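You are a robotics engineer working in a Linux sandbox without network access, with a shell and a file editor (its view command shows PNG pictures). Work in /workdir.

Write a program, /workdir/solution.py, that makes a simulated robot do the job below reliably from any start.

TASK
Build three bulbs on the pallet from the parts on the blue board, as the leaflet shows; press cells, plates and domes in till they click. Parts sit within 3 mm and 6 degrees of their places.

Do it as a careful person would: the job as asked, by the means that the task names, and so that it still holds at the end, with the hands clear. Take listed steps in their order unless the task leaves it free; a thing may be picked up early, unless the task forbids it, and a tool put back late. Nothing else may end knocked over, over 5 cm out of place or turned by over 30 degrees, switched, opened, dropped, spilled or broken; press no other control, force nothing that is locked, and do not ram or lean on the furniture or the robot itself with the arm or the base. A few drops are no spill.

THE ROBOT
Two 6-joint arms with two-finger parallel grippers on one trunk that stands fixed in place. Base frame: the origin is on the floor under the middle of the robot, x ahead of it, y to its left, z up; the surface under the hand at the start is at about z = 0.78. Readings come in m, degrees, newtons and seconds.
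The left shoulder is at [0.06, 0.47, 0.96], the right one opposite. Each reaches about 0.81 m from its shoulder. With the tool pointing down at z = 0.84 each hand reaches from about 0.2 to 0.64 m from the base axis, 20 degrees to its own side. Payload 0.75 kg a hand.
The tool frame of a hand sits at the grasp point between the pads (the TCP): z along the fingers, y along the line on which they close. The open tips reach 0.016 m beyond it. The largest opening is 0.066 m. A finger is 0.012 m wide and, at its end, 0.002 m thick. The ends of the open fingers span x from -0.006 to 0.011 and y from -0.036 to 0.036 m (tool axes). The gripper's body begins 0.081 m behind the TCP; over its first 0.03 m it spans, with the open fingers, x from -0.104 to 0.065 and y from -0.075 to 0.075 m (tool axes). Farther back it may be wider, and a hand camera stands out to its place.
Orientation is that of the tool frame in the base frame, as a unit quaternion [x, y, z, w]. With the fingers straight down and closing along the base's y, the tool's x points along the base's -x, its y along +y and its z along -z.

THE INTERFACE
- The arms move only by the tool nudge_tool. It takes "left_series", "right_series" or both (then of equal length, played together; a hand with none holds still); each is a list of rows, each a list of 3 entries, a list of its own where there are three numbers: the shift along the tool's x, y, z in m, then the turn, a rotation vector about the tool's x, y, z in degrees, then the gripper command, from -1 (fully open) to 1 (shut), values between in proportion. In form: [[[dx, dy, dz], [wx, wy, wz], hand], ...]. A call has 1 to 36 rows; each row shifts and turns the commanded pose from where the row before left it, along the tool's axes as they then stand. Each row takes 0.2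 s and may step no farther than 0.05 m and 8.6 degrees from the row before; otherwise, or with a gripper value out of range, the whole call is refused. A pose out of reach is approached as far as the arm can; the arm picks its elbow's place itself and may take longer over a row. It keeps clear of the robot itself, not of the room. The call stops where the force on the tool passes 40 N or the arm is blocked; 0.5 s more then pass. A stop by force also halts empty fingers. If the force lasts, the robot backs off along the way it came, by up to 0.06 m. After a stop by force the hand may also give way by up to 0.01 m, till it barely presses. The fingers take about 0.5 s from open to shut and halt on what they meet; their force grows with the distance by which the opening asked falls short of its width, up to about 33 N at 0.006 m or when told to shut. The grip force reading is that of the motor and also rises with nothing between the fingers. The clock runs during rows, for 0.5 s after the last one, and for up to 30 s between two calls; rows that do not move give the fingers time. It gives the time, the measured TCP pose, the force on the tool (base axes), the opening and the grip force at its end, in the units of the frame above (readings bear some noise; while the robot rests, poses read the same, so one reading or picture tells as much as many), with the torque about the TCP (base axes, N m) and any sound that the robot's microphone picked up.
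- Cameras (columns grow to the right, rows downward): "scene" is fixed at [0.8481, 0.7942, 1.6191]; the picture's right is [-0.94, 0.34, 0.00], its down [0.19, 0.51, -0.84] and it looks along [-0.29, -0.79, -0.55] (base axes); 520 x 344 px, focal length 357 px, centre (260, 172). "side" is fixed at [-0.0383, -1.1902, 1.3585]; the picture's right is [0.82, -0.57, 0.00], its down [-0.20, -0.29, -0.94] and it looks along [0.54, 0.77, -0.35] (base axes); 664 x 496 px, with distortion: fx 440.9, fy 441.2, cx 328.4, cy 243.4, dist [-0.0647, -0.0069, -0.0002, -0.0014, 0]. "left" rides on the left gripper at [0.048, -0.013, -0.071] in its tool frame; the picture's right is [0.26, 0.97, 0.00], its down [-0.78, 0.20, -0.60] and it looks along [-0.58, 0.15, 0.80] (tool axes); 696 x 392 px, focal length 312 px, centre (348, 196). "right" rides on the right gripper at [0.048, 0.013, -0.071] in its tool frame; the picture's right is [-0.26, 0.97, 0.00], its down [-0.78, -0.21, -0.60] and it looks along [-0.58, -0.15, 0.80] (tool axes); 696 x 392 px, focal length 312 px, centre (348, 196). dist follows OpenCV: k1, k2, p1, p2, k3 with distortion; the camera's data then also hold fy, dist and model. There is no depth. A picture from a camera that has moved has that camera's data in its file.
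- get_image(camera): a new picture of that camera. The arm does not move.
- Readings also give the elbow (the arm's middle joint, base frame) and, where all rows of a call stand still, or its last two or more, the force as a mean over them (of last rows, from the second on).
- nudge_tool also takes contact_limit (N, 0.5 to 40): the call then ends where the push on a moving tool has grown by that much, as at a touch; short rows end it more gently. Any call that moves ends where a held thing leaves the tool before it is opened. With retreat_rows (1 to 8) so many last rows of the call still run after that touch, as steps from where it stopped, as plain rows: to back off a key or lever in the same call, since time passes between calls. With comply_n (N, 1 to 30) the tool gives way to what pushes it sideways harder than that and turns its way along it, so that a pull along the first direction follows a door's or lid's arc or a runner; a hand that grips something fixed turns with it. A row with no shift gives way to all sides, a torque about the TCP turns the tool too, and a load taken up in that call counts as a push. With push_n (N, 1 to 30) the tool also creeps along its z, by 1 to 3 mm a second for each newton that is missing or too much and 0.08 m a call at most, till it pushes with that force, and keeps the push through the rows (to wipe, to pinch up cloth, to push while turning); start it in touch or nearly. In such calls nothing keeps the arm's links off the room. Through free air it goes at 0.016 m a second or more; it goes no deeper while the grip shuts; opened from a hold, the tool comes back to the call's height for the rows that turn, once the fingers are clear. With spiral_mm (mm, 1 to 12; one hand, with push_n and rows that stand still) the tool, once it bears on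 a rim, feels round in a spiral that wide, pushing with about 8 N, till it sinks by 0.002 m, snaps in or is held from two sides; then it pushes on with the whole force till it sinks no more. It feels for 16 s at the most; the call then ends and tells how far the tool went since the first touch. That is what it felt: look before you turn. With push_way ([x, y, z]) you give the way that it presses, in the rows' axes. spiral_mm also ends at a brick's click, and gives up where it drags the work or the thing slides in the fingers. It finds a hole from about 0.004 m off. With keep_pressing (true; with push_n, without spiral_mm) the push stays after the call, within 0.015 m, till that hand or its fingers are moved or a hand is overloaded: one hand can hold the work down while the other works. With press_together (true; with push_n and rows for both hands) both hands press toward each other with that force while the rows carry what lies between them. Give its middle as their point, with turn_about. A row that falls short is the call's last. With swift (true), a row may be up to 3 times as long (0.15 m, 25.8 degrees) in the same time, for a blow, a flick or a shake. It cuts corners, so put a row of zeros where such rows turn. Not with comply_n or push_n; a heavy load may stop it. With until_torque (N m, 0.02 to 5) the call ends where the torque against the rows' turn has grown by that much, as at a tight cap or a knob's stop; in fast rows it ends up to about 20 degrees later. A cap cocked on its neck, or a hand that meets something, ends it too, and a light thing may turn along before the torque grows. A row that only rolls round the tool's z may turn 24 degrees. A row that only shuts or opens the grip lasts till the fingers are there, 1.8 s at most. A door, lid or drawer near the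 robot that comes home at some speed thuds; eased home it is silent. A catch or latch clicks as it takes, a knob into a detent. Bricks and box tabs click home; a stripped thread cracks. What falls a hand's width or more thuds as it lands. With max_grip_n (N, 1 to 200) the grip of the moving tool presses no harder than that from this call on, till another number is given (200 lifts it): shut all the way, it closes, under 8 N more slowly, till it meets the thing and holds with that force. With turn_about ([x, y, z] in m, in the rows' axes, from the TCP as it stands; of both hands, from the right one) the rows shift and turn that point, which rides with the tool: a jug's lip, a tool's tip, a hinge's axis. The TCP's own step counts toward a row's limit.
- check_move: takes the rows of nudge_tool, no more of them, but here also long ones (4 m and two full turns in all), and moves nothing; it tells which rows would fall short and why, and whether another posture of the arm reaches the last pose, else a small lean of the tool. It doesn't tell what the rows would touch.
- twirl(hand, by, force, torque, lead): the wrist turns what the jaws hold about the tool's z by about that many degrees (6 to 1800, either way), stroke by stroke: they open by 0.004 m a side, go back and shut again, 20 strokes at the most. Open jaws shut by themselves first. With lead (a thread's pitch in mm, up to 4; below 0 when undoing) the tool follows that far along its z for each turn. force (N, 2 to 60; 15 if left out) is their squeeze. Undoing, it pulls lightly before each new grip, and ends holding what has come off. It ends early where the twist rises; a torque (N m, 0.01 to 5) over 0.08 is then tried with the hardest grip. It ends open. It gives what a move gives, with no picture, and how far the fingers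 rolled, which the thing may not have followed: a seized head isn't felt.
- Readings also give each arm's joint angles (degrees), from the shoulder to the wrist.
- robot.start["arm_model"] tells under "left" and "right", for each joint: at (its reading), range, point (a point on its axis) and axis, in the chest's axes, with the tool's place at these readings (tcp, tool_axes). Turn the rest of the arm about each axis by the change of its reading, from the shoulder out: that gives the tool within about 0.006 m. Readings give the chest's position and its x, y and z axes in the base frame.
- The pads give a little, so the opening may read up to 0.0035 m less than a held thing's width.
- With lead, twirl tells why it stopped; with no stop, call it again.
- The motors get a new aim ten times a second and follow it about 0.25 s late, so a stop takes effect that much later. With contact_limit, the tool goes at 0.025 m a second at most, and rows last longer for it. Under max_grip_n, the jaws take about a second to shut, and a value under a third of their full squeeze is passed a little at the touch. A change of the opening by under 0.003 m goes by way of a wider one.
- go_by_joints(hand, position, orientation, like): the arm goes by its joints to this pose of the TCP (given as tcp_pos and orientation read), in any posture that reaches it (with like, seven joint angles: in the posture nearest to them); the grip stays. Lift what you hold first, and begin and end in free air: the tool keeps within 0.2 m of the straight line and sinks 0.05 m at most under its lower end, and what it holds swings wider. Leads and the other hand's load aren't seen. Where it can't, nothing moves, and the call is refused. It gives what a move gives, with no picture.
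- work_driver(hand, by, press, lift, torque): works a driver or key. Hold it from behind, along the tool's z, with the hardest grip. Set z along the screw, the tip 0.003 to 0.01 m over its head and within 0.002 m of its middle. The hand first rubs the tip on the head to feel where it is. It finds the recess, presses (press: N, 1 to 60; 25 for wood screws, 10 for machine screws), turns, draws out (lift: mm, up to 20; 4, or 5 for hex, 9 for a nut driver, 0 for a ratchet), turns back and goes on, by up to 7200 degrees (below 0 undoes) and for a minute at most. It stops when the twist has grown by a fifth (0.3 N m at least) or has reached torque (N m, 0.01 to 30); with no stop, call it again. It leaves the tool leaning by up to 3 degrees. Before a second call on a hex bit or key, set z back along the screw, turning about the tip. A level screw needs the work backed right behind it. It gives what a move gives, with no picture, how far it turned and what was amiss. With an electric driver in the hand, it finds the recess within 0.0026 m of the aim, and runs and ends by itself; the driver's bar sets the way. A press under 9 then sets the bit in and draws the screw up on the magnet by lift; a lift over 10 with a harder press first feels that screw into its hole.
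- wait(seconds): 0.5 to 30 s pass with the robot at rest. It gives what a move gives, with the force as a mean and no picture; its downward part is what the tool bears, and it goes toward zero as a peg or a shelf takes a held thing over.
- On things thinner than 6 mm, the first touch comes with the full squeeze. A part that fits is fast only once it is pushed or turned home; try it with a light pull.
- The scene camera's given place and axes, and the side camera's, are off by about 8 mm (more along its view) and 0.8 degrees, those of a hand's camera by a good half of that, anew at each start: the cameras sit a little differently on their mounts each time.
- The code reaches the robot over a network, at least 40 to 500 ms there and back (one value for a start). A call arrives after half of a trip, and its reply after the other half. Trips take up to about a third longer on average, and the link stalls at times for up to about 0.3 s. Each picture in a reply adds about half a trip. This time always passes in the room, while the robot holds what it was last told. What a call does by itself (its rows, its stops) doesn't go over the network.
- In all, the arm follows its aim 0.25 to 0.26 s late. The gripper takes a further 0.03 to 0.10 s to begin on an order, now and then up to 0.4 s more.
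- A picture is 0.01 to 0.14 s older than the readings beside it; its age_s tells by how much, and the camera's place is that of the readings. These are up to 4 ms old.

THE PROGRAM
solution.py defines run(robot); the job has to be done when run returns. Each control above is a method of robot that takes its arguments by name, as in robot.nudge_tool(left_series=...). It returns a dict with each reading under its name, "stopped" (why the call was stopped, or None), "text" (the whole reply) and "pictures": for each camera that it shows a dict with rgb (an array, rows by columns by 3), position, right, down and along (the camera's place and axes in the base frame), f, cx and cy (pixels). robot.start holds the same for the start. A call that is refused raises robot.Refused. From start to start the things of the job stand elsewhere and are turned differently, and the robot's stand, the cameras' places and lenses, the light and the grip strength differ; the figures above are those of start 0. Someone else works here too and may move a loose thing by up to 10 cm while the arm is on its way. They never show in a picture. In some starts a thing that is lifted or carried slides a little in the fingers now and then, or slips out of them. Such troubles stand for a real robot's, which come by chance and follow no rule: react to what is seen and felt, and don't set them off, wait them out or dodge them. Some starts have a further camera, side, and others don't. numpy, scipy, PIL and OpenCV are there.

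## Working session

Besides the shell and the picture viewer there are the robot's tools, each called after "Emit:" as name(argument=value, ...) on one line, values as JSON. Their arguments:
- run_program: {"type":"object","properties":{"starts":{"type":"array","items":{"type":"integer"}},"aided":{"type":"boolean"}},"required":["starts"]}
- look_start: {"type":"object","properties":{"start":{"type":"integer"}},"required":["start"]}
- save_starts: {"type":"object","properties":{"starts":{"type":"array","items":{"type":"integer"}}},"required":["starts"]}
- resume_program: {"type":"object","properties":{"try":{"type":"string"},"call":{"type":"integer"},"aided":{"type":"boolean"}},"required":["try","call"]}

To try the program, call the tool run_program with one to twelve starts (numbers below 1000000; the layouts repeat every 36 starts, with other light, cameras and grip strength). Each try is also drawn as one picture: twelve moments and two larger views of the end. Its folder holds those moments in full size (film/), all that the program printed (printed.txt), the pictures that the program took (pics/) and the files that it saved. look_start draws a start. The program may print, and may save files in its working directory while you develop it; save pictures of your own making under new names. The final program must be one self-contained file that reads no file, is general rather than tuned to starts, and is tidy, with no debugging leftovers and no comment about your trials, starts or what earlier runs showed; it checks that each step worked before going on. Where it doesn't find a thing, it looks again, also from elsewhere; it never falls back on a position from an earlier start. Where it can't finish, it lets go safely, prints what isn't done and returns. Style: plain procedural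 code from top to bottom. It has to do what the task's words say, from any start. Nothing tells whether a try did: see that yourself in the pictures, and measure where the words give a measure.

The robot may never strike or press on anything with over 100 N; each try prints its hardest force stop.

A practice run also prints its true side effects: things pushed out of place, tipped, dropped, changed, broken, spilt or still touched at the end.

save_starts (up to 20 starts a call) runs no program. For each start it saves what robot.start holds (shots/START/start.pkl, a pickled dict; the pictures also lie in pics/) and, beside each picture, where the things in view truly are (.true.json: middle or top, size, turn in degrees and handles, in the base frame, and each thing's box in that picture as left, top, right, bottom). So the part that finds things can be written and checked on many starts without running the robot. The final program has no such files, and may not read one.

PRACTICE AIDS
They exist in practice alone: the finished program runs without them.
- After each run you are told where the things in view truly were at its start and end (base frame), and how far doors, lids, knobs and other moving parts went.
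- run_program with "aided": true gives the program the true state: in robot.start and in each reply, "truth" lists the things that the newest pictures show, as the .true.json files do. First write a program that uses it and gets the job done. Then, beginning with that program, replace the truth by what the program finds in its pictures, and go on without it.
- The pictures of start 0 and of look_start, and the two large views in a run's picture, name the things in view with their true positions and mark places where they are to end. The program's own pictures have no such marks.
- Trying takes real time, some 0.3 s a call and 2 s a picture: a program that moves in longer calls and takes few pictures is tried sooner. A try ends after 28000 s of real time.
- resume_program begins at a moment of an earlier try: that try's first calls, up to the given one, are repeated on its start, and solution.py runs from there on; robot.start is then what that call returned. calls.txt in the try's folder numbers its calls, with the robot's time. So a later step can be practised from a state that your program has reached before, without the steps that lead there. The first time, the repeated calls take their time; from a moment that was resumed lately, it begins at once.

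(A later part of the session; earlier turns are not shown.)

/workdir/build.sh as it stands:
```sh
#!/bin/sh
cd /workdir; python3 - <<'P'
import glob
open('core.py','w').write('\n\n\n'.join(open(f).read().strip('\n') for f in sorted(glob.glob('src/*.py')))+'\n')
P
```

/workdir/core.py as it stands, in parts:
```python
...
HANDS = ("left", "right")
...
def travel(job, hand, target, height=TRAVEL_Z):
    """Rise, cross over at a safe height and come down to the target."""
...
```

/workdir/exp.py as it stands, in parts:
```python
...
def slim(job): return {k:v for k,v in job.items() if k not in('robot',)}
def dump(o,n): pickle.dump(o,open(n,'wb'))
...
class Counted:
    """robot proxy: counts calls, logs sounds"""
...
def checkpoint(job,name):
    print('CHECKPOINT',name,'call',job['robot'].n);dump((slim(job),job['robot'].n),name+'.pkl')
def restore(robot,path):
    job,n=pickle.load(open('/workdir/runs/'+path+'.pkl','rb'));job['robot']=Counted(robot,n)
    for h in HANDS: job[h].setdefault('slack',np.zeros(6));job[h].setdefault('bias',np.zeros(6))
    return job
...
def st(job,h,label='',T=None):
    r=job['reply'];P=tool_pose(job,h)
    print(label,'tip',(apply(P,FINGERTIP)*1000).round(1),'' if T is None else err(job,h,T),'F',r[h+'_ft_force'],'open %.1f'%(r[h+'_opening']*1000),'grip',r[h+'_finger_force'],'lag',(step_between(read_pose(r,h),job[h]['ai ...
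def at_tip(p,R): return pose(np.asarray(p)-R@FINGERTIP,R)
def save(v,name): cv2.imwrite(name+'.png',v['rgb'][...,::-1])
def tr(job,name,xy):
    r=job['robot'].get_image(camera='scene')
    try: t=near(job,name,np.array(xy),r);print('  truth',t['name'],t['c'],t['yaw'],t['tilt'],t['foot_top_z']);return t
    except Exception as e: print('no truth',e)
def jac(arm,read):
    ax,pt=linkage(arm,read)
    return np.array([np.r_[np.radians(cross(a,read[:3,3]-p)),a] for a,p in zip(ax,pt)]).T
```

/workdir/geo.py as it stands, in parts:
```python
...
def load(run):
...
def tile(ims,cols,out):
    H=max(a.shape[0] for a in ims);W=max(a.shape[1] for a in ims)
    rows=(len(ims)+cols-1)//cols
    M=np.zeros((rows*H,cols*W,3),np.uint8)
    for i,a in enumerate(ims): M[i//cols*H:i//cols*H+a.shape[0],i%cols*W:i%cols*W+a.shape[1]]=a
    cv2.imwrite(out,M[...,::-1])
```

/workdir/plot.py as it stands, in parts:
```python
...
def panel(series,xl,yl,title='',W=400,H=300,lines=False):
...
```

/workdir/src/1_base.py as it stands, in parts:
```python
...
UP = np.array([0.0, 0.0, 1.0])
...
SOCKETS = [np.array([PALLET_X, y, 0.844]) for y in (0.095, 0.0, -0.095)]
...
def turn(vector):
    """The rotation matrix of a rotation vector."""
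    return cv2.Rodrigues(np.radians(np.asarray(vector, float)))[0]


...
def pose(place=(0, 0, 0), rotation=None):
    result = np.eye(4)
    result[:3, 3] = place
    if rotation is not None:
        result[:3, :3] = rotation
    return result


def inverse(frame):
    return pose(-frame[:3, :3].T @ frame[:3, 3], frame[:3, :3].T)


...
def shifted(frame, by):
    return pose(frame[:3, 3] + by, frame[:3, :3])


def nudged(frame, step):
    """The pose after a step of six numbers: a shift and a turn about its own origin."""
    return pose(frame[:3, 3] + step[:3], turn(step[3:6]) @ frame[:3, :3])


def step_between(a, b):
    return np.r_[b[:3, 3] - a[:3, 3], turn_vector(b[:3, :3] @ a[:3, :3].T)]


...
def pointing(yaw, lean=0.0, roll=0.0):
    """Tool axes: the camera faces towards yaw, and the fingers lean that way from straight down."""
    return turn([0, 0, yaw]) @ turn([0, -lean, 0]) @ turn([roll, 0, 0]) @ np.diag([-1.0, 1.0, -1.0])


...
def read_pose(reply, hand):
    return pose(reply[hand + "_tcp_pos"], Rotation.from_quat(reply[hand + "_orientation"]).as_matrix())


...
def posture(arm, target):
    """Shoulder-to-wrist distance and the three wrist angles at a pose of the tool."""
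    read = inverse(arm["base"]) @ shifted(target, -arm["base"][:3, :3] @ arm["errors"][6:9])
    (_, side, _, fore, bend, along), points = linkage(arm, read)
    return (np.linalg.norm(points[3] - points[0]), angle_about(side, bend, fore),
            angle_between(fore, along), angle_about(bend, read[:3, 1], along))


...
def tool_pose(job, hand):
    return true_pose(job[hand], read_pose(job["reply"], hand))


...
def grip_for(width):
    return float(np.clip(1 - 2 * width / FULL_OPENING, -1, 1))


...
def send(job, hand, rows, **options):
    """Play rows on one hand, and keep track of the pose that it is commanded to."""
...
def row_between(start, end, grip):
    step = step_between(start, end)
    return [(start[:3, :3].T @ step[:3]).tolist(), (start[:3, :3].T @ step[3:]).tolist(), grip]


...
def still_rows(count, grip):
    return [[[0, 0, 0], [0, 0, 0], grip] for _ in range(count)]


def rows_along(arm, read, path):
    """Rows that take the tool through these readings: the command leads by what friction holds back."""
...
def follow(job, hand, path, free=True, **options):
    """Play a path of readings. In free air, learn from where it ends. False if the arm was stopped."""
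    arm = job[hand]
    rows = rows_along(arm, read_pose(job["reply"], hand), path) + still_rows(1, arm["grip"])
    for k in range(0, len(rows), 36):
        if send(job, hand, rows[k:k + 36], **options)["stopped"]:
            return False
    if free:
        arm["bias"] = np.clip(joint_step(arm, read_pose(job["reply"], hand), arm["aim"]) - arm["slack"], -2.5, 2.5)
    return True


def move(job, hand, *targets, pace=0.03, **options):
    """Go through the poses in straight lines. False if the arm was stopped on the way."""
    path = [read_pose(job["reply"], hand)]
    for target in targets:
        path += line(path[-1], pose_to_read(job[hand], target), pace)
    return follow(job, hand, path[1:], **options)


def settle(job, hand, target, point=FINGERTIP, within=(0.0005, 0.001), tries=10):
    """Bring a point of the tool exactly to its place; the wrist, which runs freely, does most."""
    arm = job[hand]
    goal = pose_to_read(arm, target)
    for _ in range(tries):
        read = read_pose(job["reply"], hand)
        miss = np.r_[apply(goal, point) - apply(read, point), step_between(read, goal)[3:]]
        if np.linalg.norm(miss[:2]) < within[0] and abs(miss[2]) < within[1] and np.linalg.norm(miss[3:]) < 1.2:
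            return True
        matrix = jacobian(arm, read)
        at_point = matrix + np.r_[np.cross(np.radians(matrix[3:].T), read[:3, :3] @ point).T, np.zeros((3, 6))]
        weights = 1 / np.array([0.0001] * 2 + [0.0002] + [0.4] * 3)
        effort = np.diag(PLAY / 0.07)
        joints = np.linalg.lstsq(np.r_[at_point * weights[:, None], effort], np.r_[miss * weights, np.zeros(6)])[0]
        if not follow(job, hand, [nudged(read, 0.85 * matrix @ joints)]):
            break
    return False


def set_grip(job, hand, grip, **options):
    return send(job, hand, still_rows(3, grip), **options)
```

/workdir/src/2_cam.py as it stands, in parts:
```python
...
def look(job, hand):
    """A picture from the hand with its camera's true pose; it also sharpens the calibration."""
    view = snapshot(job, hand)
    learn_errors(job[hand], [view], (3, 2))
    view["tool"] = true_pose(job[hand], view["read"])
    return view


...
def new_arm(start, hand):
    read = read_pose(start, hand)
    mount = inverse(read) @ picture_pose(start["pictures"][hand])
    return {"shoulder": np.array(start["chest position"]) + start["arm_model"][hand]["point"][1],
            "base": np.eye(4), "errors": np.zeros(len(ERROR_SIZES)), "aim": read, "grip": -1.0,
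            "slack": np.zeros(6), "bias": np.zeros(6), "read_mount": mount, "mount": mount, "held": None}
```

```bash
cd /workdir; cat > t.py <<'E'
from exp import *
job,L=pickle.load(open(f'runs/010_start0/log.pkl','rb'));arm=job['right']
for i,e in enumerate(L):
    if i in list(range(3,30))+list(range(62,90))+list(range(140,165)):
        s=step_between(e['a'],e['r']);print(i,e['tag'],(s[:3]*1000).round(1),s[3:].round(2),np.array(e['q'])[[0,1,3,4,5,6]],e['F'],e['T'],e['t'])
E
python t.py
```

```text
3 rest [-1.2  0.1  1.5] [0.07 0.25 0.04] [36.9 18.7 79.6  0.2 81.8 16.8] [-1.7, -0.7, -0.1] [-0.04, 0.06, -0.06] 5.1
4 rest [-1.2  0.1  1.4] [0.07 0.25 0.04] [36.9 18.8 79.6  0.2 81.8 16.8] [-0.5, -0.1, 0.4] [0.0, 0.04, -0.02] 5.8
5 j0 [-0.4 -0.8  1.4] [ 0.07  0.25 -0.11] [36.9 18.8 79.6  0.2 81.8 16.8] [-1.7, -0.3, -0.2] [0.04, 0.01, -0.02] 6.6
6 j0 [ 0.1 -1.9  1.4] [ 0.05  0.36 -0.26] [36.9 18.8 79.6  0.2 81.9 16.7] [-2.2, -1.7, -0.7] [0.0, -0.04, -0.08] 7.4
7 j0 [ 0.7 -2.8  1.4] [ 0.05  0.36 -0.41] [36.9 18.8 79.6  0.3 81.9 16.7] [-1.6, -0.9, -0.1] [0.01, -0.06, -0.01] 8.1
8 j0 [ 0.7 -2.8  1.4] [ 0.05  0.36 -0.45] [37.  18.8 79.6  0.3 81.9 16.7] [-0.3, -1.0, -0.9] [-0.07, 0.04, 0.05] 8.9
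9 j0 [ 1.1 -2.9  1.5] [ 0.05  0.36 -0.47] [37.1 18.8 79.6  0.3 81.9 16.7] [-1.4, -1.4, -1.0] [-0.01, 0.0, 0.03] 9.7
10 j0 [ 1.2 -3.   1.4] [ 0.05  0.36 -0.39] [37.3 18.8 79.5  0.3 81.9 16.7] [-3.5, -2.2, -0.4] [-0.01, -0.03, 0.0] 10.4
11 j0 [ 1.  -3.2  1.6] [ 0.05  0.36 -0.43] [37.4 18.8 79.5  0.3 81.9 16.7] [-2.4, -1.8, -0.3] [0.02, -0.05, 0.0] 11.2
12 j0 [ 1.1 -2.8  1.3] [ 0.05  0.36 -0.35] [37.6 18.8 79.5  0.3 81.9 16.7] [-2.9, -2.4, -0.7] [-0.02, 0.0, -0.01] 12.0
13 j0 [ 1.  -2.7  0.8] [ 0.05  0.36 -0.37] [37.8 18.9 79.5  0.3 81.9 16.7] [-2.4, -1.8, -0.6] [-0.05, 0.04, 0.03] 12.7
14 j0 [ 2.1 -2.1  0.8] [ 0.3   0.29 -0.63] [37.8 18.9 79.5  0.5 81.6 16.7] [-0.5, 0.2, 0.8] [-0.07, -0.01, -0.01] 13.5
15 j0 [ 2.5 -2.7  0.8] [ 0.29  0.29 -0.67] [37.8 18.9 79.5  0.5 81.6 16.7] [0.5, -0.4, 1.2] [-0.09, 0.01, -0.02] 14.3
16 j0 [ 1.9 -2.3  0.5] [ 0.32  0.18 -0.6 ] [38.1 19.  79.5  0.5 81.6 16.7] [1.0, -0.7, 0.6] [-0.02, -0.04, 0.03] 15.1
17 j0 [ 1.1 -1.1  0.5] [ 0.32  0.18 -0.33] [38.1 19.  79.5  0.5 81.6 16.7] [1.5, 1.3, 0.3] [-0.05, 0.02, -0.02] 15.8
18 j0 [ 0.2 -0.2  0.4] [ 0.29  0.29 -0.18] [38.1 18.9 79.5  0.5 81.6 16.7] [1.6, 1.6, 0.4] [-0.01, 0.03, -0.04] 16.6
19 j0 [-0.5  0.6  0.3] [0.3  0.29 0.08] [38.1 18.9 79.5  0.5 81.6 16.6] [0.8, 0.7, -0.9] [0.0, -0.02, -0.07] 17.4
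20 j0 [-1.6  1.2  0.3] [0.27 0.4  0.23] [38.1 18.9 79.5  0.5 81.8 16.6] [-1.0, -1.0, 0.0] [0.01, -0.04, -0.04] 18.1
21 j0 [-2.4  2.   0.3] [0.25 0.51 0.38] [38.1 19.  79.5  0.5 81.8 16.6] [-1.0, -0.3, -0.3] [0.01, -0.04, -0.03] 18.9
22 j0 [-2.4  2.3  0.5] [-0.06  0.34  0.53] [38.1 19.  79.5  0.2 81.8 16.6] [-0.6, -1.1, 0.6] [0.03, -0.02, 0.04] 19.7
23 j0 [-2.9  3.4  0.5] [-0.04  0.23  0.68] [38.1 19.  79.5  0.2 81.7 16.6] [-0.5, -0.1, 0.7] [0.0, 0.05, 0.02] 20.4
24 j0 [-3.3  4.3  0.5] [0.07 0.25 0.83] [38.1 19.  79.5  0.2 81.7 16.6] [0.2, 0.6, 0.3] [0.02, 0.05, -0.04] 21.2
25 j0 [-2.2  2.5  0.4] [-0.04  0.23  0.42] [37.7 19.  79.5  0.2 81.7 16.6] [-1.4, 0.0, 0.3] [0.01, -0.04, 0.04] 22.0
26 j0 [-2.5  2.8  0.4] [-0.04  0.23  0.43] [37.5 19.  79.5  0.2 81.7 16.6] [-1.1, -0.2, 0.6] [0.01, -0.02, 0.05] 22.9
27 j0 [-2.5  3.   0.6] [0.07 0.25 0.58] [37.4 19.  79.5  0.2 81.7 16.6] [-0.7, 0.1, 0.7] [0.01, 0.0, -0.02] 23.6
28 j0 [-2.5  2.9  0.5] [0.05 0.36 0.51] [37.3 19.  79.5  0.2 81.8 16.6] [-1.4, -0.5, -0.6] [0.02, -0.05, 0.01] 24.4
29 j0 [-1.6  2.1  0.3] [0.07 0.25 0.3 ] [36.9 19.  79.5  0.3 81.7 16.6] [-0.7, 0.9, -0.2] [-0.08, 0.03, -0.03] 25.3
62 j1 [ 0.4 -0.9 -2.3] [ 0.02  0.52 -0.  ] [37.8 20.8 79.5  0.3 81.6 16.5] [-2.0, -1.3, -1.0] [0.03, 0.01, 0.09] 50.7
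63 j1 [ 0.3 -0.9 -3.5] [-0.2   0.73  0.  ] [37.8 20.8 79.5  0.3 81.7 16.5] [-0.5, -0.7, -1.3] [0.06, -0.03, 0.01] 51.5
64 j1 [ 0.  -1.  -4.4] [-0.32  0.96  0.  ] [37.8 20.8 79.5  0.3 81.9 16.5] [-0.8, 0.1, -1.0] [0.04, -0.01, 0.02] 52.2
65 j1 [ 0.6 -0.4 -5.7] [-0.25  0.87  0.  ] [37.8 20.8 79.5  0.4 81.7 16.6] [2.1, 0.8, -0.4] [-0.03, 0.03, 0.06] 53.0
66 j1 [ 0.5 -0.4 -6.7] [-0.37  1.1   0.  ] [37.8 20.8 79.5  0.4 81.7 16.6] [0.3, 0.6, -0.7] [0.0, -0.07, 0.0] 53.8
67 j1 [ 0.3 -0.6 -7.7] [-0.46  1.22  0.  ] [37.8 20.8 79.5  0.4 81.8 16.6] [1.4, 1.2, 0.5] [-0.01, 0.04, 0.02] 54.8
68 j1 [ 0.7 -0.8 -8.7] [-0.64  1.2   0.  ] [37.8 20.7 79.5  0.2 81.8 16.6] [-0.4, -0.3, -1.2] [0.04, 0.0, 0.06] 55.5
69 j1 [ 0.6 -0.6 -9.7] [-0.74  1.32  0.  ] [37.9 20.7 79.4  0.2 81.8 16.6] [1.0, 0.3, -0.5] [0.07, 0.0, 0.03] 56.3
70 j1 [ 1.4  0.2 -8.2] [-0.5   0.92  0.  ] [37.9 20.4 79.4  0.2 81.5 16.6] [2.2, 1.6, -0.9] [0.01, 0.01, 0.04] 57.1
71 j1 [ 1.3  0.2 -9.1] [-0.59  1.04  0.  ] [37.9 20.4 79.4  0.2 81.5 16.6] [2.5, 2.3, -0.8] [0.05, -0.02, 0.04] 57.8
72 j1 [ 0.7 -0.4 -8.3] [-0.68  1.15  0.  ] [37.9 20.1 79.4  0.2 81.8 16.6] [1.9, 0.0, -1.4] [-0.01, -0.01, 0.03] 58.6
73 j1 [ 0.7 -0.3 -9.1] [-0.77  1.27  0.  ] [37.9 20.1 79.4  0.2 81.8 16.6] [2.1, 0.9, -0.7] [0.02, -0.06, 0.04] 59.4
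74 j1 [ 1.3  0.2 -5.6] [-0.27  0.69  0.  ] [37.9 19.5 79.4  0.2 81.5 16.6] [4.0, 1.6, 0.4] [0.05, 0.01, 0.02] 60.1
75 j1 [ 1.3  0.3 -6.6] [-0.36  0.8   0.  ] [37.9 19.4 79.5  0.2 81.5 16.6] [5.4, 3.5, 0.7] [-0.01, 0.04, 0.02] 60.9
76 j1 [ 0.8 -0.2 -7.6] [-0.45  0.92  0.01] [37.9 19.4 79.5  0.2 81.7 16.6] [1.9, 0.9, -0.9] [0.02, -0.03, 0.03] 61.7
77 j1 [ 0.4 -0.5 -8.4] [-0.72  1.36  0.01] [37.9 19.4 79.5  0.2 81.9 16.6] [0.3, 0.4, -1.2] [0.02, -0.04, 0.01] 62.4
78 j1 [ 1.6  1.  -6.6] [-0.2   0.66  0.01] [37.9 19.  79.4  0.2 81.3 16.6] [5.0, 3.3, -0.2] [-0.02, 0.04, 0.04] 63.2
79 j1 [ 1.5  1.  -5.3] [-0.1   0.54  0.01] [37.9 19.  79.5  0.3 81.3 16.6] [2.9, 1.5, -0.4] [-0.01, -0.02, 0.04] 64.1
80 j1 [ 0.5  0.8 -4.2] [0.06 0.67 0.01] [37.9 19.  79.5  0.4 81.5 16.6] [1.5, 1.0, 0.8] [-0.01, 0.06, 0.0] 64.9
81 j1 [ 1.   1.2 -2.9] [0.17 0.44 0.01] [37.9 19.  79.5  0.4 81.3 16.6] [2.5, 2.3, 0.7] [-0.02, 0.05, 0.01] 65.7
82 j1 [ 0.2  0.5 -1.8] [0.11 0.52 0.01] [37.9 19.  79.5  0.4 81.6 16.6] [0.6, 0.2, -0.2] [0.05, -0.05, 0.0] 66.5
83 j1 [ 0.7  0.9 -0.7] [0.36 0.2  0.  ] [37.9 19.  79.5  0.4 81.4 16.6] [1.6, 1.5, 1.8] [-0.04, 0.02, 0.01] 67.2
84 j1 [0.9 1.1 0. ] [ 0.58 -0.01  0.  ] [37.9 19.  79.6  0.4 81.2 16.6] [2.1, 1.6, 1.9] [-0.06, 0.03, -0.03] 68.0
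85 j1 [0.5 0.3 1.1] [0.41 0.06 0.  ] [37.9 19.  79.6  0.3 81.4 16.6] [-0.5, -0.3, 0.9] [0.05, -0.01, 0.05] 68.8
86 j1 [0.5 0.2 2.1] [ 0.5  -0.06  0.  ] [37.9 19.  79.6  0.3 81.4 16.6] [-0.5, -1.8, 0.1] [0.02, 0.04, 0.02] 69.5
87 j1 [0.6 0.5 3.1] [ 0.62 -0.29  0.  ] [37.9 19.  79.6  0.3 81.2 16.6] [1.1, 0.1, 1.9] [0.01, 0.04, 0.01] 70.3
88 j1 [-0.2  0.1  2.8] [0.51 0.02 0.  ] [37.9 19.2 79.6  0.4 81.5 16.6] [-1.6, -0.3, 0.9] [-0.07, -0.01, -0.01] 71.1
89 j1 [0.1 0.6 3.2] [ 0.62 -0.21  0.  ] [37.9 19.2 79.7  0.4 81.3 16.6] [0.3, -1.3, 0.8] [-0.04, 0.04, -0.03] 71.8
140 z [1.  0.8 3.6] [ 0.43  0.01 -0.  ] [37.9 20.2 80.8  0.3 81.2 16.6] [0.9, 0.9, 1.3] [-0.01, 0.07, 0.0] 111.4
141 z [1.1 0.8 3.8] [ 0.43  0.01 -0.  ] [37.9 20.2 80.9  0.3 80.9 16.6] [1.0, 1.5, 0.9] [-0.02, 0.01, 0.01] 112.2
142 z [1.3 1.  4.5] [ 0.45 -0.1  -0.  ] [37.9 20.2 81.   0.3 80.8 16.6] [1.7, 1.0, 2.1] [-0.05, 0.01, 0.0] 112.9
143 z [1.5 1.1 4.9] [ 0.47 -0.21 -0.  ] [37.9 20.2 81.1  0.3 80.6 16.6] [1.5, 0.9, 1.1] [-0.03, 0.05, 0.03] 113.7
144 z [1.8 1.3 5.3] [ 0.47 -0.21 -0.  ] [37.9 20.3 81.1  0.3 80.5 16.6] [0.8, 1.2, 0.4] [-0.03, -0.02, -0.01] 114.5
145 z [2.  1.3 4.6] [ 0.58 -0.19 -0.  ] [37.9 20.4 81.3  0.3 80.3 16.6] [0.9, 0.8, 0.9] [-0.09, 0.04, -0.03] 115.2
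146 z [1.5 1.  4. ] [ 0.47 -0.21 -0.  ] [37.9 20.4 81.6  0.3 80.  16.6] [0.3, 0.4, 2.0] [-0.03, 0.04, 0.0] 116.0
147 z [1.5 1.2 4.7] [ 0.47 -0.21 -0.  ] [37.9 20.4 81.6  0.3 79.9 16.6] [1.0, 1.2, 1.3] [0.01, 0.0, -0.03] 116.8
148 z [1.5 1.2 5.2] [ 0.47 -0.21 -0.  ] [37.9 20.4 81.7  0.3 79.8 16.6] [0.3, 0.1, 1.5] [-0.05, 0.02, 0.03] 117.5
149 z [1.4 1.2 4.3] [ 0.47 -0.21 -0.  ] [37.9 20.5 81.9  0.3 79.5 16.6] [1.0, -0.1, 1.3] [-0.04, 0.03, 0.01] 118.3
150 z [1.7 1.3 3. ] [ 0.43  0.01 -0.  ] [37.9 20.8 81.9  0.3 79.4 16.6] [-0.1, -0.4, 1.2] [-0.09, 0.04, -0.01] 119.1
151 z [1.5 1.5 3.1] [ 0.43  0.01 -0.  ] [37.9 20.8 82.1  0.3 79.2 16.6] [1.2, 0.7, 1.8] [-0.02, -0.01, 0.0] 119.8
152 z [1.  0.9 2.3] [ 0.43  0.01 -0.  ] [37.9 20.8 82.4  0.3 78.9 16.6] [2.0, 1.4, 0.6] [0.0, 0.03, -0.01] 120.6
153 z [1.1 1.  3. ] [ 0.45 -0.1  -0.  ] [37.9 20.8 82.5  0.3 78.9 16.6] [1.3, 0.3, 1.7] [-0.05, 0.01, -0.03] 121.4
154 z [1.5 1.3 3.9] [ 0.45 -0.1  -0.  ] [37.9 20.8 82.5  0.3 78.7 16.6] [0.0, 0.8, 0.6] [-0.06, 0.02, -0.03] 122.1
155 z [1.7 1.2 4. ] [ 0.47 -0.21 -0.  ] [37.9 20.8 82.7  0.3 78.4 16.6] [0.5, 0.7, 1.9] [-0.01, 0.02, -0.03] 122.9
156 z [1.4 0.9 3.9] [ 0.45 -0.1  -0.  ] [37.9 20.9 82.9  0.3 78.3 16.6] [0.7, 0.4, 1.5] [-0.04, 0.01, -0.01] 123.7
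157 z [1.3 0.9 2.7] [ 0.45 -0.1  -0.  ] [37.9 20.9 82.9  0.3 78.3 16.6] [1.2, -0.2, 1.2] [-0.03, 0.0, 0.02] 124.4
158 z [1.2 0.8 1.6] [ 0.45 -0.1  -0.  ] [37.9 20.9 82.9  0.3 78.3 16.6] [-0.7, -0.3, 1.6] [0.02, -0.04, -0.04] 125.2
159 z [0.9 0.6 0.5] [ 0.43  0.01 -0.  ] [37.9 20.9 82.9  0.3 78.4 16.6] [-0.4, -0.7, 1.0] [0.03, -0.05, -0.02] 126.0
160 z [ 0.4  0.2 -0.5] [ 0.29  0.1  -0.  ] [37.9 20.9 82.9  0.3 78.6 16.6] [-1.2, -1.1, -0.2] [0.01, -0.02, -0.03] 126.7
161 z [ 0.1  0.  -1.5] [ 0.14  0.31 -0.  ] [37.9 20.9 82.9  0.3 78.7 16.6] [-1.0, -0.3, 0.7] [0.0, -0.05, 0.01] 127.5
162 z [-0.4 -0.3 -2.5] [ 0.   0.4 -0. ] [37.9 20.9 82.9  0.3 78.9 16.6] [-1.9, -1.8, -1.6] [0.02, -0.03, -0.01] 128.3
163 z [-0.9 -0.7 -3.4] [-0.02  0.51 -0.  ] [37.9 20.9 82.9  0.3 79.1 16.6] [-2.8, -1.8, -0.7] [0.0, -0.09, -0.02] 129.0
164 z [-1.5 -1.1 -4.1] [-0.17  0.71 -0.  ] [37.9 20.9 82.8  0.3 79.3 16.6] [-2.6, -2.2, -1.4] [0.04, -0.06, 0.02] 129.8
```

```bash
cd /workdir && cat > solution.py <<'E'
import sys; sys.path.insert(0,'/workdir')
from exp import *
def run(robot):
    robot=Counted(robot)
    job={'robot':robot,'reply':robot.start}
    for h in HANDS: job[h]=new_arm(robot.start,h)
    L=[];h='right';arm=job[h]
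    move(job,h,pose([.42,-.2,.98],pointing(20)))
    def step(tag,s,n=1,still=1):
        a0=arm['aim'];rows=[]
        for i in range(n):
            ax=nudged(a0,s*i/n)[:3,:3];rows.append([(ax.T@s[:3]/n).tolist(),(ax.T@s[3:]/n).tolist(),-1])
        r=job['reply']=robot.nudge_tool(**{h+'_series':rows+still_rows(still,-1)})
        for sh,v,_ in rows: arm['aim']=arm['aim']@pose(sh,turn(v))
        L.append(dict(tag=tag,a=arm['aim'],r=read_pose(r,h),q=r[h+'_joint angles'],F=r[h+'_ft_force'],T=r[h+'_torque'],t=r['t']))
    for k in range(3): step('rest',np.zeros(6))
    for j,d,c in((4,.05,16),(4,.3,6),(3,.07,12)):
        J=jac(arm,arm['aim'])
        for sg,cnt in((1,c),(-1,c),(1,c)):
            for k in range(cnt): step('j%d'%j,J[:,j]*d*sg)
    for sg in (1,-1,1):
        for k in range(10): step('z',np.array([0,0,.0002*sg,0,0,0]))
    for k in range(12): step('zz',np.array([0,0,.003*(-1)**k,0,0,0]))
    for k in range(12): step('44',J[:,4]*2*(-1)**k)
    dump((slim(job),L),'log.pkl')
E
cat > t.py <<'E'
from exp import *
import geo;from plot import panel
job,L=pickle.load(open(f'runs/012_start0/log.pkl','rb'));arm=job['right']
R0=L[0]['r'];J=jac(arm,R0)
c=np.array([np.linalg.solve(J,step_between(R0,e['a'])) for e in L]);q=np.array([np.linalg.solve(J,step_between(R0,e['r'])) for e in L])
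Q=np.array([e['q'] for e in L])[:,[0,1,3,4,5,6]];Q-=Q[0];n=np.arange(len(L))
tau=np.array([-(jac(arm,e['r'])*np.array([57.3]*3+[1]*3)[:,None]).T@np.r_[e['F'],e['T']] for e in L])
ims=[panel([(n,c[:,j]),(n,q[:,j]),(n,Q[:,j]),(n,tau[:,j]/3)],(0,len(L)),(-1,3) if j==4 else(-1,1.5),'j%d cmd red, read green, angle blue, tau orange'%j,W=900,H=330,lines=True) for j in range(6)]
geo.tile(ims,2,'v/a.png')
E
```

```text
(no output)
```

Emit:
run_program(starts=[0], aided=true)

```text
start 0: the program ran to its end; ended at 157 s after 160 calls; force stops 0; side effects: none; picture: runs/012_start0/film.png
truly, at the start (base frame, m): white housing middle [0.437, 0.06, 0.824], turned -90.0 degrees; white housing middle [0.55, 0.288, 0.816], turned -24.0 degrees; white housing middle [0.281, 0.158, 0.824], turned -33.0 degrees; wired cell middle [0.337, 0.035, 0.825], turned -16.0 degrees; light plate middle [0.273, -0.126, 0.795], turned 72.0 degrees; opal dome middle [0.437, -0.36, 0.815], turned -90.0 degrees; wired cell middle [0.285, 0.066, 0.825], turned -5.0 degrees; light plate middle [0.296, -0.277, 0.804], turned 16.0 degrees; opal dome middle [0.457, -0.531, 0.809], turned -35.0 degrees; wired cell middle [0.347, -0.08, 0.825], turned 59.0 degrees; light plate middle [0.305, -0.375, 0.804], turned 50.0 degrees; opal dome middle [0.293, -0.568, 0.8], turned 93.0 degrees; bulb pallet middle [0.433, -0.15, 0.816], turned -90.0 degrees; blue kit board middle [0.375, -0.15, 0.796], turned -90.0 degrees; bulb leaflet middle [0.612, -0.159, 0.913], turned -91.0 degrees
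truly, at the end (base frame, m): white housing middle [0.437, 0.06, 0.824], turned -90.0 degrees; white housing middle [0.55, 0.288, 0.816], turned -24.0 degrees; white housing middle [0.281, 0.158, 0.824], turned -33.0 degrees; wired cell middle [0.337, 0.035, 0.825], turned -16.0 degrees; light plate middle [0.273, -0.126, 0.795], turned 72.0 degrees; opal dome middle [0.437, -0.36, 0.815], turned -90.0 degrees; wired cell middle [0.285, 0.066, 0.825], turned -5.0 degrees; light plate middle [0.296, -0.277, 0.804], turned 16.0 degrees; opal dome middle [0.457, -0.531, 0.809], turned -35.0 degrees; wired cell middle [0.347, -0.08, 0.825], turned 59.0 degrees; light plate middle [0.305, -0.375, 0.804], turned 50.0 degrees; opal dome middle [0.293, -0.568, 0.8], turned 93.0 degrees; bulb pallet middle [0.433, -0.15, 0.816], turned -90.0 degrees; blue kit board middle [0.375, -0.15, 0.796], turned -90.0 degrees; bulb leaflet middle [0.612, -0.159, 0.913], turned -91.0 degrees; green press button middle [0.646, -0.491, 0.857], slid to -0.0 (shut 0.0, open 0.005)
truly, parts that move: green press button slides from 0 (shut) to 5 (open) mm: -0 at the start, -0 to -0 on the way, -0 at the end
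```

```bash
cd /workdir && python t.py
```

```text
(no output)
```

View /workdir/v/a.png

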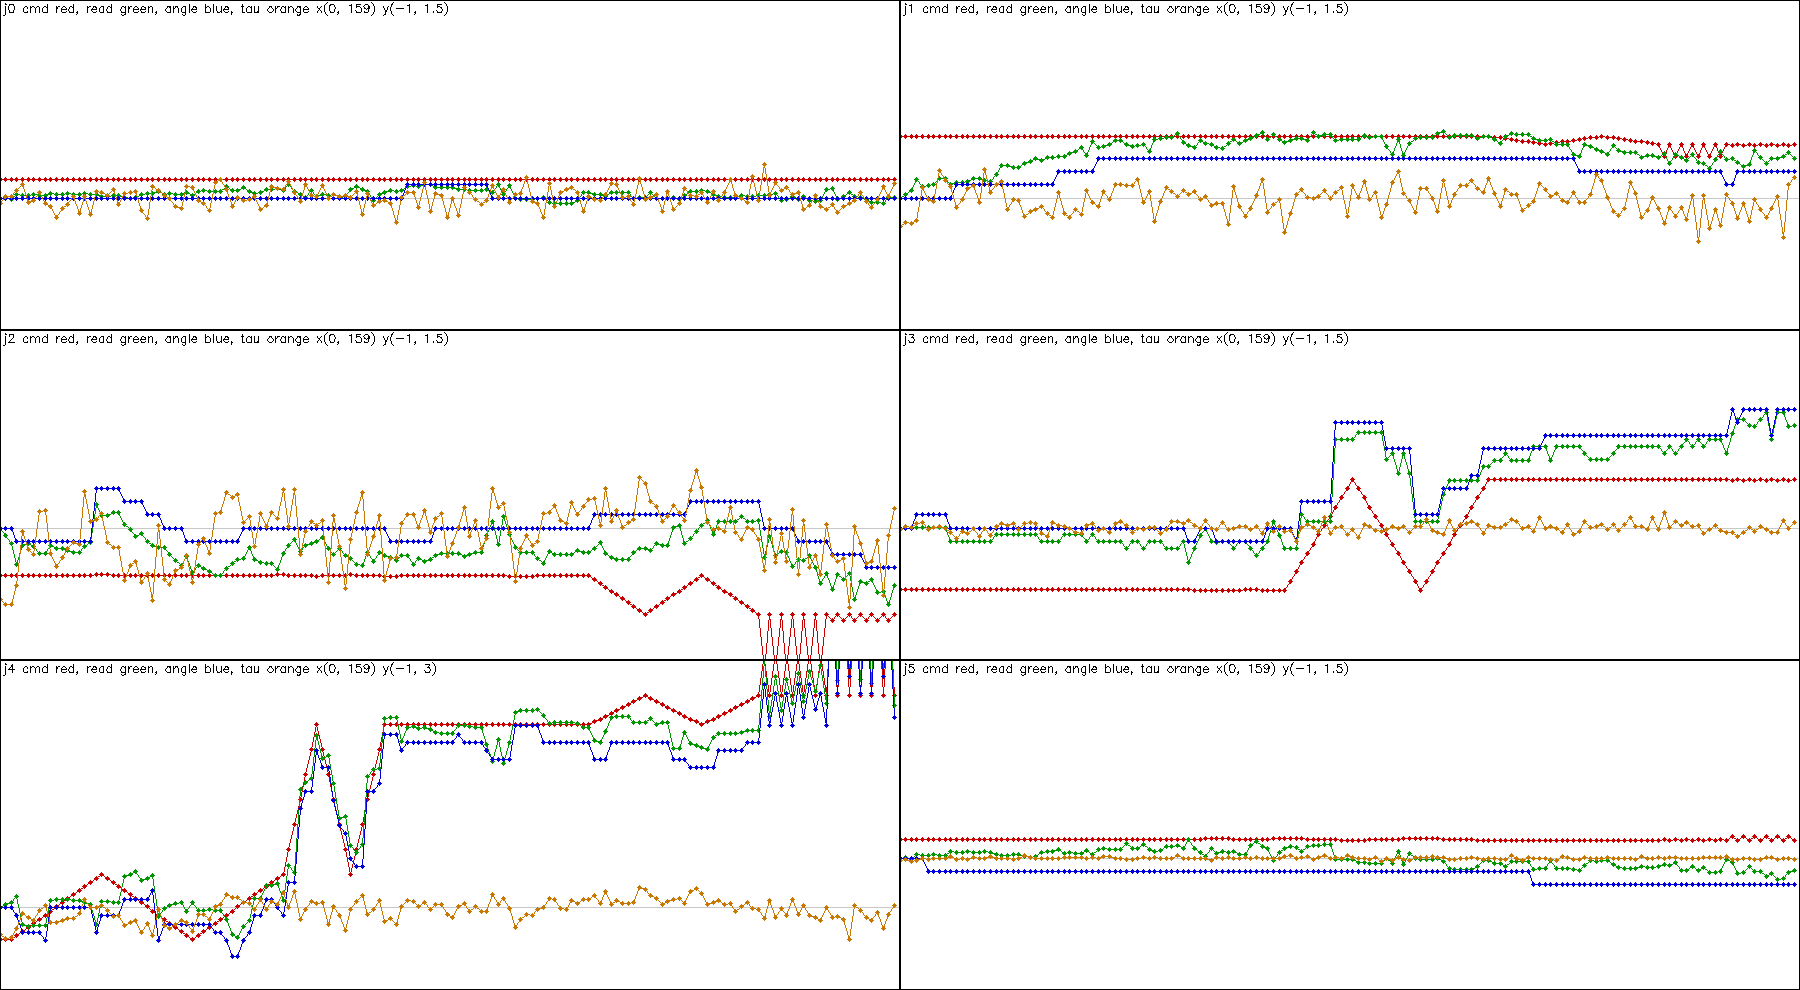

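```bash
cd /workdir && python - <<'E'
s=open('src/1_base.py').read()
s=s.replace('''    rows = rows_along(arm, read_pose(job["reply"], hand), path) + still_rows(1, arm["grip"])
''','''    rows = rows_along(arm, read_pose(job["reply"], hand), path)
    if free:
        # The robot ignores what is left under a millimetre; a slight roll there and back makes it aim anew.
        rows += [[[0, 0, 0], [0, 0, roll], arm["grip"]] for roll in (1.6, -1.6)]
    rows += still_rows(1, arm["grip"])
''')
open('src/1_base.py','w').write(s)
E
./build.sh; cp runs/011_start0/solution.py solution.py
```

```text
(no output)
```

Emit:
run_program(starts=[0], aided=true)

```text
start 0: the program ran to its end; ended at 344 s after 213 calls; force stops 0; side effects: none; picture: runs/013_start0/film.png
truly, at the start (base frame, m): white housing middle [0.437, 0.06, 0.824], turned -90.0 degrees; white housing middle [0.55, 0.288, 0.816], turned -24.0 degrees; white housing middle [0.281, 0.158, 0.824], turned -33.0 degrees; wired cell middle [0.337, 0.035, 0.825], turned -16.0 degrees; light plate middle [0.273, -0.126, 0.795], turned 72.0 degrees; opal dome middle [0.437, -0.36, 0.815], turned -90.0 degrees; wired cell middle [0.285, 0.066, 0.825], turned -5.0 degrees; light plate middle [0.296, -0.277, 0.804], turned 16.0 degrees; opal dome middle [0.457, -0.531, 0.809], turned -35.0 degrees; wired cell middle [0.347, -0.08, 0.825], turned 59.0 degrees; light plate middle [0.305, -0.375, 0.804], turned 50.0 degrees; opal dome middle [0.293, -0.568, 0.8], turned 93.0 degrees; bulb pallet middle [0.433, -0.15, 0.816], turned -90.0 degrees; blue kit board middle [0.375, -0.15, 0.796], turned -90.0 degrees; bulb leaflet middle [0.612, -0.159, 0.913], turned -91.0 degrees
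truly, at the end (base frame, m): white housing middle [0.437, 0.06, 0.824], turned -90.0 degrees; white housing middle [0.55, 0.288, 0.816], turned -24.0 degrees; white housing middle [0.281, 0.158, 0.824], turned -33.0 degrees; wired cell middle [0.337, 0.035, 0.825], turned -16.0 degrees; light plate middle [0.273, -0.126, 0.795], turned 72.0 degrees; opal dome middle [0.437, -0.36, 0.815], turned -90.0 degrees; wired cell middle [0.285, 0.066, 0.825], turned -5.0 degrees; light plate middle [0.296, -0.277, 0.804], turned 16.0 degrees; opal dome middle [0.457, -0.531, 0.809], turned -35.0 degrees; wired cell middle [0.347, -0.08, 0.825], turned 59.0 degrees; light plate middle [0.305, -0.375, 0.804], turned 50.0 degrees; opal dome middle [0.293, -0.568, 0.8], turned 93.0 degrees; battery middle [0.288, -0.78, 0.793], turned -4.0 degrees; green press button middle [0.646, -0.491, 0.857], slid to -0.0 (shut 0.0, open 0.005); blue kit board middle [0.375, -0.15, 0.796], turned -90.0 degrees; driver board middle [0.362, -0.782, 0.786], turned to -0.0 degrees (shut 0.0, open 170.0)
truly, parts that move: green press button slides from 0 (shut) to 5 (open) mm: -0 at the start, -0 to -0 on the way, -0 at the end; press ram slides from 0 (shut) to 105 (open) mm: 0 at the start, 0 to 0 on the way, 0 at the end; driver board turns from 0 (shut) to 170 (open) degrees: -0 at the start, -0 to -0 on the way, -0 at the end
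right [ 1.2 -1.  -1.9] 9 True down [-0.6 -0.5 -3.  -0.2  0.1  0.3] 3 True [-0.3 -0.1  0.1] up [ 0.3 -1.7  0.8] [ 0.2 -0.2  0.  -0.5 -0.2 -0.6]
right [-1.4  0.7 -4.6] 7 True down [ 0.1 -0.7 -1.2 -0.3 -0.1  0. ] 8 True [0.2 0.  0.7] up [ 1.2 -1.5  0.6] [ 0.4 -0.4 -0.4 -1.3  0.1  0.2]
right [0.1 1.3 0.4] 6 True down [-0.5  0.1 -1.   0.   0.3  0.1] 5 True [-0.1  0.1  0.2] up [-0.2  0.2  1.5] [ 0.3  0.  -0.6 -1.   0.2  0.3]
right [-0.9  2.   5.4] 7 True down [ 0.   0.4 -1.3 -0.1  0.3 -0.2] 10 False [ 0.9 -0.2  0.3] up [ 0.4 -0.4  0.2] [ 0.1 -0.9  0.6 -0.1 -0.5 -0.4]
right [-3.  -0.8 -0.6] 8 True down [-1.9  0.2 -2.2 -0.2  0.3  0.4] 10 False [ 1.  -0.3 -0.2] up [ 0.4 -0.9  1.2] [ 0.2 -0.3 -0.1 -0.8  0.   0.2]
right [-1.  -0.4  1.6] 10 False down [ 1.5 -0.1  1.7  0.4 -0.1  0.2] 4 True [-0.5  0.1  0.5] up [ 1.4 -1.3  2.1] [ 0.1  0.3 -0.4 -0.1  0.1 -0.3]
right [ 0.7 -0.3 -4.5] 6 True down [ 1.2  0.3 -1.6 -0.2  0.4 -0.3] 6 True [-0.   0.1 -0.4] up [ 1.1 -0.1  1.3] [ 0.2 -0.  -0.3 -0.5 -0.2 -0.3]
left [-2.4 -0.7 -4.2] 4 True down [ 0.3  0.4 -0.9  0.1 -0.1  0.1] 10 False [-0.5  0.3  0. ] up [ 1.2  0.4 -0.3] [-0.2 -0.5 -0.2  1.1  0.2 -1.2]
left [-0.9  3.6 -1.4] 3 True down [-0.1 -0.2  0.4 -0.  -0.1  0.3] 0 True [-0.1 -0.2  0.4] up [ 0.3 -0.4  2.6] [-0.2  0.4 -0.3  1.1  0.2 -1.3]
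left [-1.5 -0.2 -5.6] 7 True down [-1.1 -2.3 -3.4 -0.1  0.6  0.2] 7 True [-0.3  0.3  0.6] up [1.6 0.  1. ] [-0.3 -0.4 -0.   1.4  0.2 -0.9]
left [-0.5  2.9  0.3] 2 True down [-0.2 -1.5 -0.1 -0.4 -0.1 -0.4] 6 True [-0.2 -0.1  0.2] up [1.1 2.1 0.5] [-0.4 -0.1 -0.3  0.4  0.3 -1. ]
left [-1.5 -3.1 -4.9] 3 True down [ 0.7 -0.4 -0.3  0.1  0.1 -0.4] 1 True [-0.  -0.3 -0.4] up [0.3 1.8 3.2] [-0.7 -0.3 -0.4  1.4 -0.  -1.1]
left [-0.6 -0.5 -3.3] 8 True down [-0.8 -1.6 -1.2  0.1  0.2  0. ] 6 True [-0.1 -0.2 -0.7] up [0.4 2.3 2. ] [-0.9  0.3 -0.6  1.1  0.4 -1.4]
left [-3.7 -5.2  3.8] 10 False down [ 1.7  2.   0.3  0.4  0.4 -0.5] 3 True [0.4 0.  0.5] up [ 1.1 -1.8  3. ] [-0.  -0.9  1.1  0.3 -0.7 -0.4]
```

```bash
cd /workdir && cat > solution.py <<'E'
import sys; sys.path.insert(0,'/workdir')
from exp import *
def run(robot):
    robot=Counted(robot)
    job={'robot':robot,'reply':robot.start}
    for h in HANDS: job[h]=new_arm(robot.start,h)
    L=[];h='right';arm=job[h]
    move(job,h,pose([.42,-.2,.98],pointing(20)))
    for k in range(3): robot.wait(seconds=5)
    A=arm['aim'];J=jac(arm,A);rng=np.random.default_rng(0)
    Z=[0,0,0]
    ends={'none':[],'roll1.6':[[Z,[0,0,1.6],-1],[Z,[0,0,-1.6],-1]],'roll8':[[Z,[0,0,8],-1],[Z,[0,0,-8],-1]],
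      'z3':[[[0,0,-.003],Z,-1],[[0,0,.003],Z,-1]],'pitch':[[Z,[0,1.5,0],-1],[Z,[0,-1.5,0],-1]],'roll x3':[[Z,[0,0,1.6*s],-1] for s in(1,-1,-1,1,1,-1)]}
    for name,end in ends.items():
        o=[]
        for k in range(16):
            d=np.r_[0,0,0,rng.normal(size=2)*.25,0];T=nudged(A,J@d)
            r=send(job,h,[row_between(arm['aim'],T,-1)]+end+still_rows(3,-1))
            R=read_pose(r,h);q=np.array(r[h+'_joint angles'])[[0,1,3,4,5,6]]
            o.append(np.r_[step_between(T,R)[:3]*1000,q-d])
        o=np.array(o);print(name,'std',o.std(0).round(2),'mean',o.mean(0).round(2))
        print('    j4',(o[:,7]-o[:,7].mean()).round(1))
E
```

```text
(no output)
```

Emit:
run_program(starts=[0], aided=true)

```text
start 0: the program ran to its end; ended at 196 s after 100 calls; force stops 0; side effects: none; picture: runs/014_start0/film.png
truly, at the start (base frame, m): white housing middle [0.437, 0.06, 0.824], turned -90.0 degrees; white housing middle [0.55, 0.288, 0.816], turned -24.0 degrees; white housing middle [0.281, 0.158, 0.824], turned -33.0 degrees; wired cell middle [0.337, 0.035, 0.825], turned -16.0 degrees; light plate middle [0.273, -0.126, 0.795], turned 72.0 degrees; opal dome middle [0.437, -0.36, 0.815], turned -90.0 degrees; wired cell middle [0.285, 0.066, 0.825], turned -5.0 degrees; light plate middle [0.296, -0.277, 0.804], turned 16.0 degrees; opal dome middle [0.457, -0.531, 0.809], turned -35.0 degrees; wired cell middle [0.347, -0.08, 0.825], turned 59.0 degrees; light plate middle [0.305, -0.375, 0.804], turned 50.0 degrees; opal dome middle [0.293, -0.568, 0.8], turned 93.0 degrees; bulb pallet middle [0.433, -0.15, 0.816], turned -90.0 degrees; blue kit board middle [0.375, -0.15, 0.796], turned -90.0 degrees; bulb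 leaflet middle [0.612, -0.159, 0.913], turned -91.0 degrees
truly, at the end (base frame, m): white housing middle [0.437, 0.06, 0.824], turned -90.0 degrees; white housing middle [0.55, 0.288, 0.816], turned -24.0 degrees; white housing middle [0.281, 0.158, 0.824], turned -33.0 degrees; wired cell middle [0.337, 0.035, 0.825], turned -16.0 degrees; light plate middle [0.273, -0.126, 0.795], turned 72.0 degrees; opal dome middle [0.437, -0.36, 0.815], turned -90.0 degrees; wired cell middle [0.285, 0.066, 0.825], turned -5.0 degrees; light plate middle [0.296, -0.277, 0.804], turned 16.0 degrees; opal dome middle [0.457, -0.531, 0.809], turned -35.0 degrees; wired cell middle [0.347, -0.08, 0.825], turned 59.0 degrees; light plate middle [0.305, -0.375, 0.804], turned 50.0 degrees; opal dome middle [0.293, -0.568, 0.8], turned 93.0 degrees; bulb pallet middle [0.433, -0.15, 0.816], turned -90.0 degrees; blue kit board middle [0.375, -0.15, 0.796], turned -90.0 degrees; bulb leaflet middle [0.612, -0.159, 0.913], turned -91.0 degrees; green press button middle [0.646, -0.491, 0.857], slid to -0.0 (shut 0.0, open 0.005)
truly, parts that move: green press button slides from 0 (shut) to 5 (open) mm: -0 at the start, -0 to -0 on the way, -0 at the end
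none std [0.53 0.6  0.47 0.   0.04 0.05 0.16 0.17 0.07] mean [-0.18  0.78  1.05 36.5  19.38 79.15  0.36 81.49 16.72]
    j4 [ 0.1  0.1  0.   0.1  0.2  0.2 -0.   0.1 -0.  -0.2 -0.1  0.1  0.2 -0.4 -0.2 -0.1]
roll1.6 std [0.53 0.41 0.16 0.   0.04 0.05 0.12 0.14 0.2 ] mean [-0.44  0.52 -0.11 36.5  19.48 79.24  0.33 81.52 16.96]
    j4 [-0.1 -0.   0.  -0.2  0.   0.1  0.1 -0.1  0.3  0.2 -0.1 -0.1 -0.2  0.2 -0.1  0. ]
roll8 std [0.47 0.45 0.17 0.03 0.04 0.   0.14 0.15 0.2 ] mean [-0.17  0.45 -0.7  36.49 19.58 79.2   0.34 81.55 17.04]
    j4 [ 0.  -0.2 -0.1  0.2  0.   0.3  0.2 -0.1  0.1 -0.2 -0.2  0.1 -0.2 -0.   0.  -0. ]
z3 std [0.43 0.73 0.35 0.02 0.05 0.07 0.2  0.19 0.19] mean [-0.09  0.43 -0.92 36.49 19.64 79.16  0.33 81.59 16.59]
    j4 [-0.   0.1 -0.1  0.1 -0.3 -0.  -0.1  0.2 -0.   0.3 -0.2  0.   0.2  0.2  0.2 -0.5]
pitch std [0.58 0.46 0.87 0.   0.14 0.17 0.11 0.19 0.  ] mean [ 0.78  1.51 -2.43 36.5  20.07 78.81  0.39 81.66 16.5 ]
    j4 [ 0.1 -0.3  0.  -0.1  0.1 -0.1  0.3  0.3  0.1 -0.3 -0.   0.   0.1  0.1 -0.1 -0.2]
roll x3 std [0.68 0.39 0.44 0.   0.07 0.08 0.11 0.18 0.21] mean [-0.18  0.73 -3.77 36.5  19.96 79.24  0.33 81.48 17.04]
    j4 [-0.  -0.1 -0.2 -0.3  0.3  0.2 -0.2  0.3 -0.2  0.1  0.2 -0.   0.1 -0.1 -0.2  0.2]
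```

```bash
cd /workdir && python - <<'E'
s=open('src/1_base.py').read()
s=s.replace('''    rows = rows_along(arm, read_pose(job["reply"], hand), path)
    if free:
        # The robot ignores what is left under a millimetre; a slight roll there and back makes it aim anew.
        rows += [[[0, 0, 0], [0, 0, roll], arm["grip"]] for roll in (1.6, -1.6)]
    rows += still_rows(1, arm["grip"])
''','''    rows = rows_along(arm, read_pose(job["reply"], hand), path) + still_rows(1, arm["grip"])
''').replace("0.85 * matrix","0.65 * matrix").replace("within=(0.0005, 0.001), tries=10","within=(0.0007, 0.001), tries=12")
open('src/1_base.py','w').write(s)
E
./build.sh; cat > solution.py <<'E'
import sys; sys.path.insert(0,'/workdir')
from exp import *
def run(robot):
    job=restore(robot,'007_start0/setup');robot=job['robot']
    h='left';arm=job[h]
    c=np.array([.062,.21,.824]);top=c+[0,0,.036]
    R=pointing(-50,28);side=-R[:,1]
    G=at_tip(top+side*.032-UP*.003,R)
    arm['grip']=grip_for(.02)
    travel(job,h,shifted(G,UP*.03),.95);settle(job,h,shifted(G,UP*.02),within=(.002,.002))
    move(job,h,shifted(G,UP*.002),pace=.008);n=robot.n;settle(job,h,G);st(job,h,'at %d'%(robot.n-n),G)
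    set_grip(job,h,1.0,max_grip_n=20);st(job,h,'shut',G);save(look(job,h),'a0');tr(job,'housing',c)
    for z in(.008,.016,.03,.08):
        move(job,h,shifted(G,UP*z),pace=.01,contact_limit=10);st(job,h,'up',G);t=tr(job,'housing',c)
    save(look(job,h),'a1')
    H=inverse(tool_pose(job,h))@pose(t['c'])
    P=pose(SOCKETS[0]+[0,0,.036+.015])@inverse(H);print(posture(arm,P))
    move(job,h,shifted(P,UP*.01),pace=.02);settle(job,h,P);st(job,h,'over',P);save(look(job,h),'a2');t=tr(job,'housing',SOCKETS[0])
    checkpoint(job,'over')
    for k in range(8):
        move(job,h,shifted(P,-UP*(.02+.006*k)),pace=.006,free=k<4);st(job,h,'down',P);t=tr(job,'housing',SOCKETS[0])
    save(look(job,h),'a3')
    set_grip(job,h,grip_for(.016));tr(job,'housing',SOCKETS[0])
    move(job,h,shifted(P,UP*.02),pace=.01);tr(job,'housing',SOCKETS[0]);save(look(job,h),'a4')
    checkpoint(job,'housed')
E
```

```text
(no output)
```

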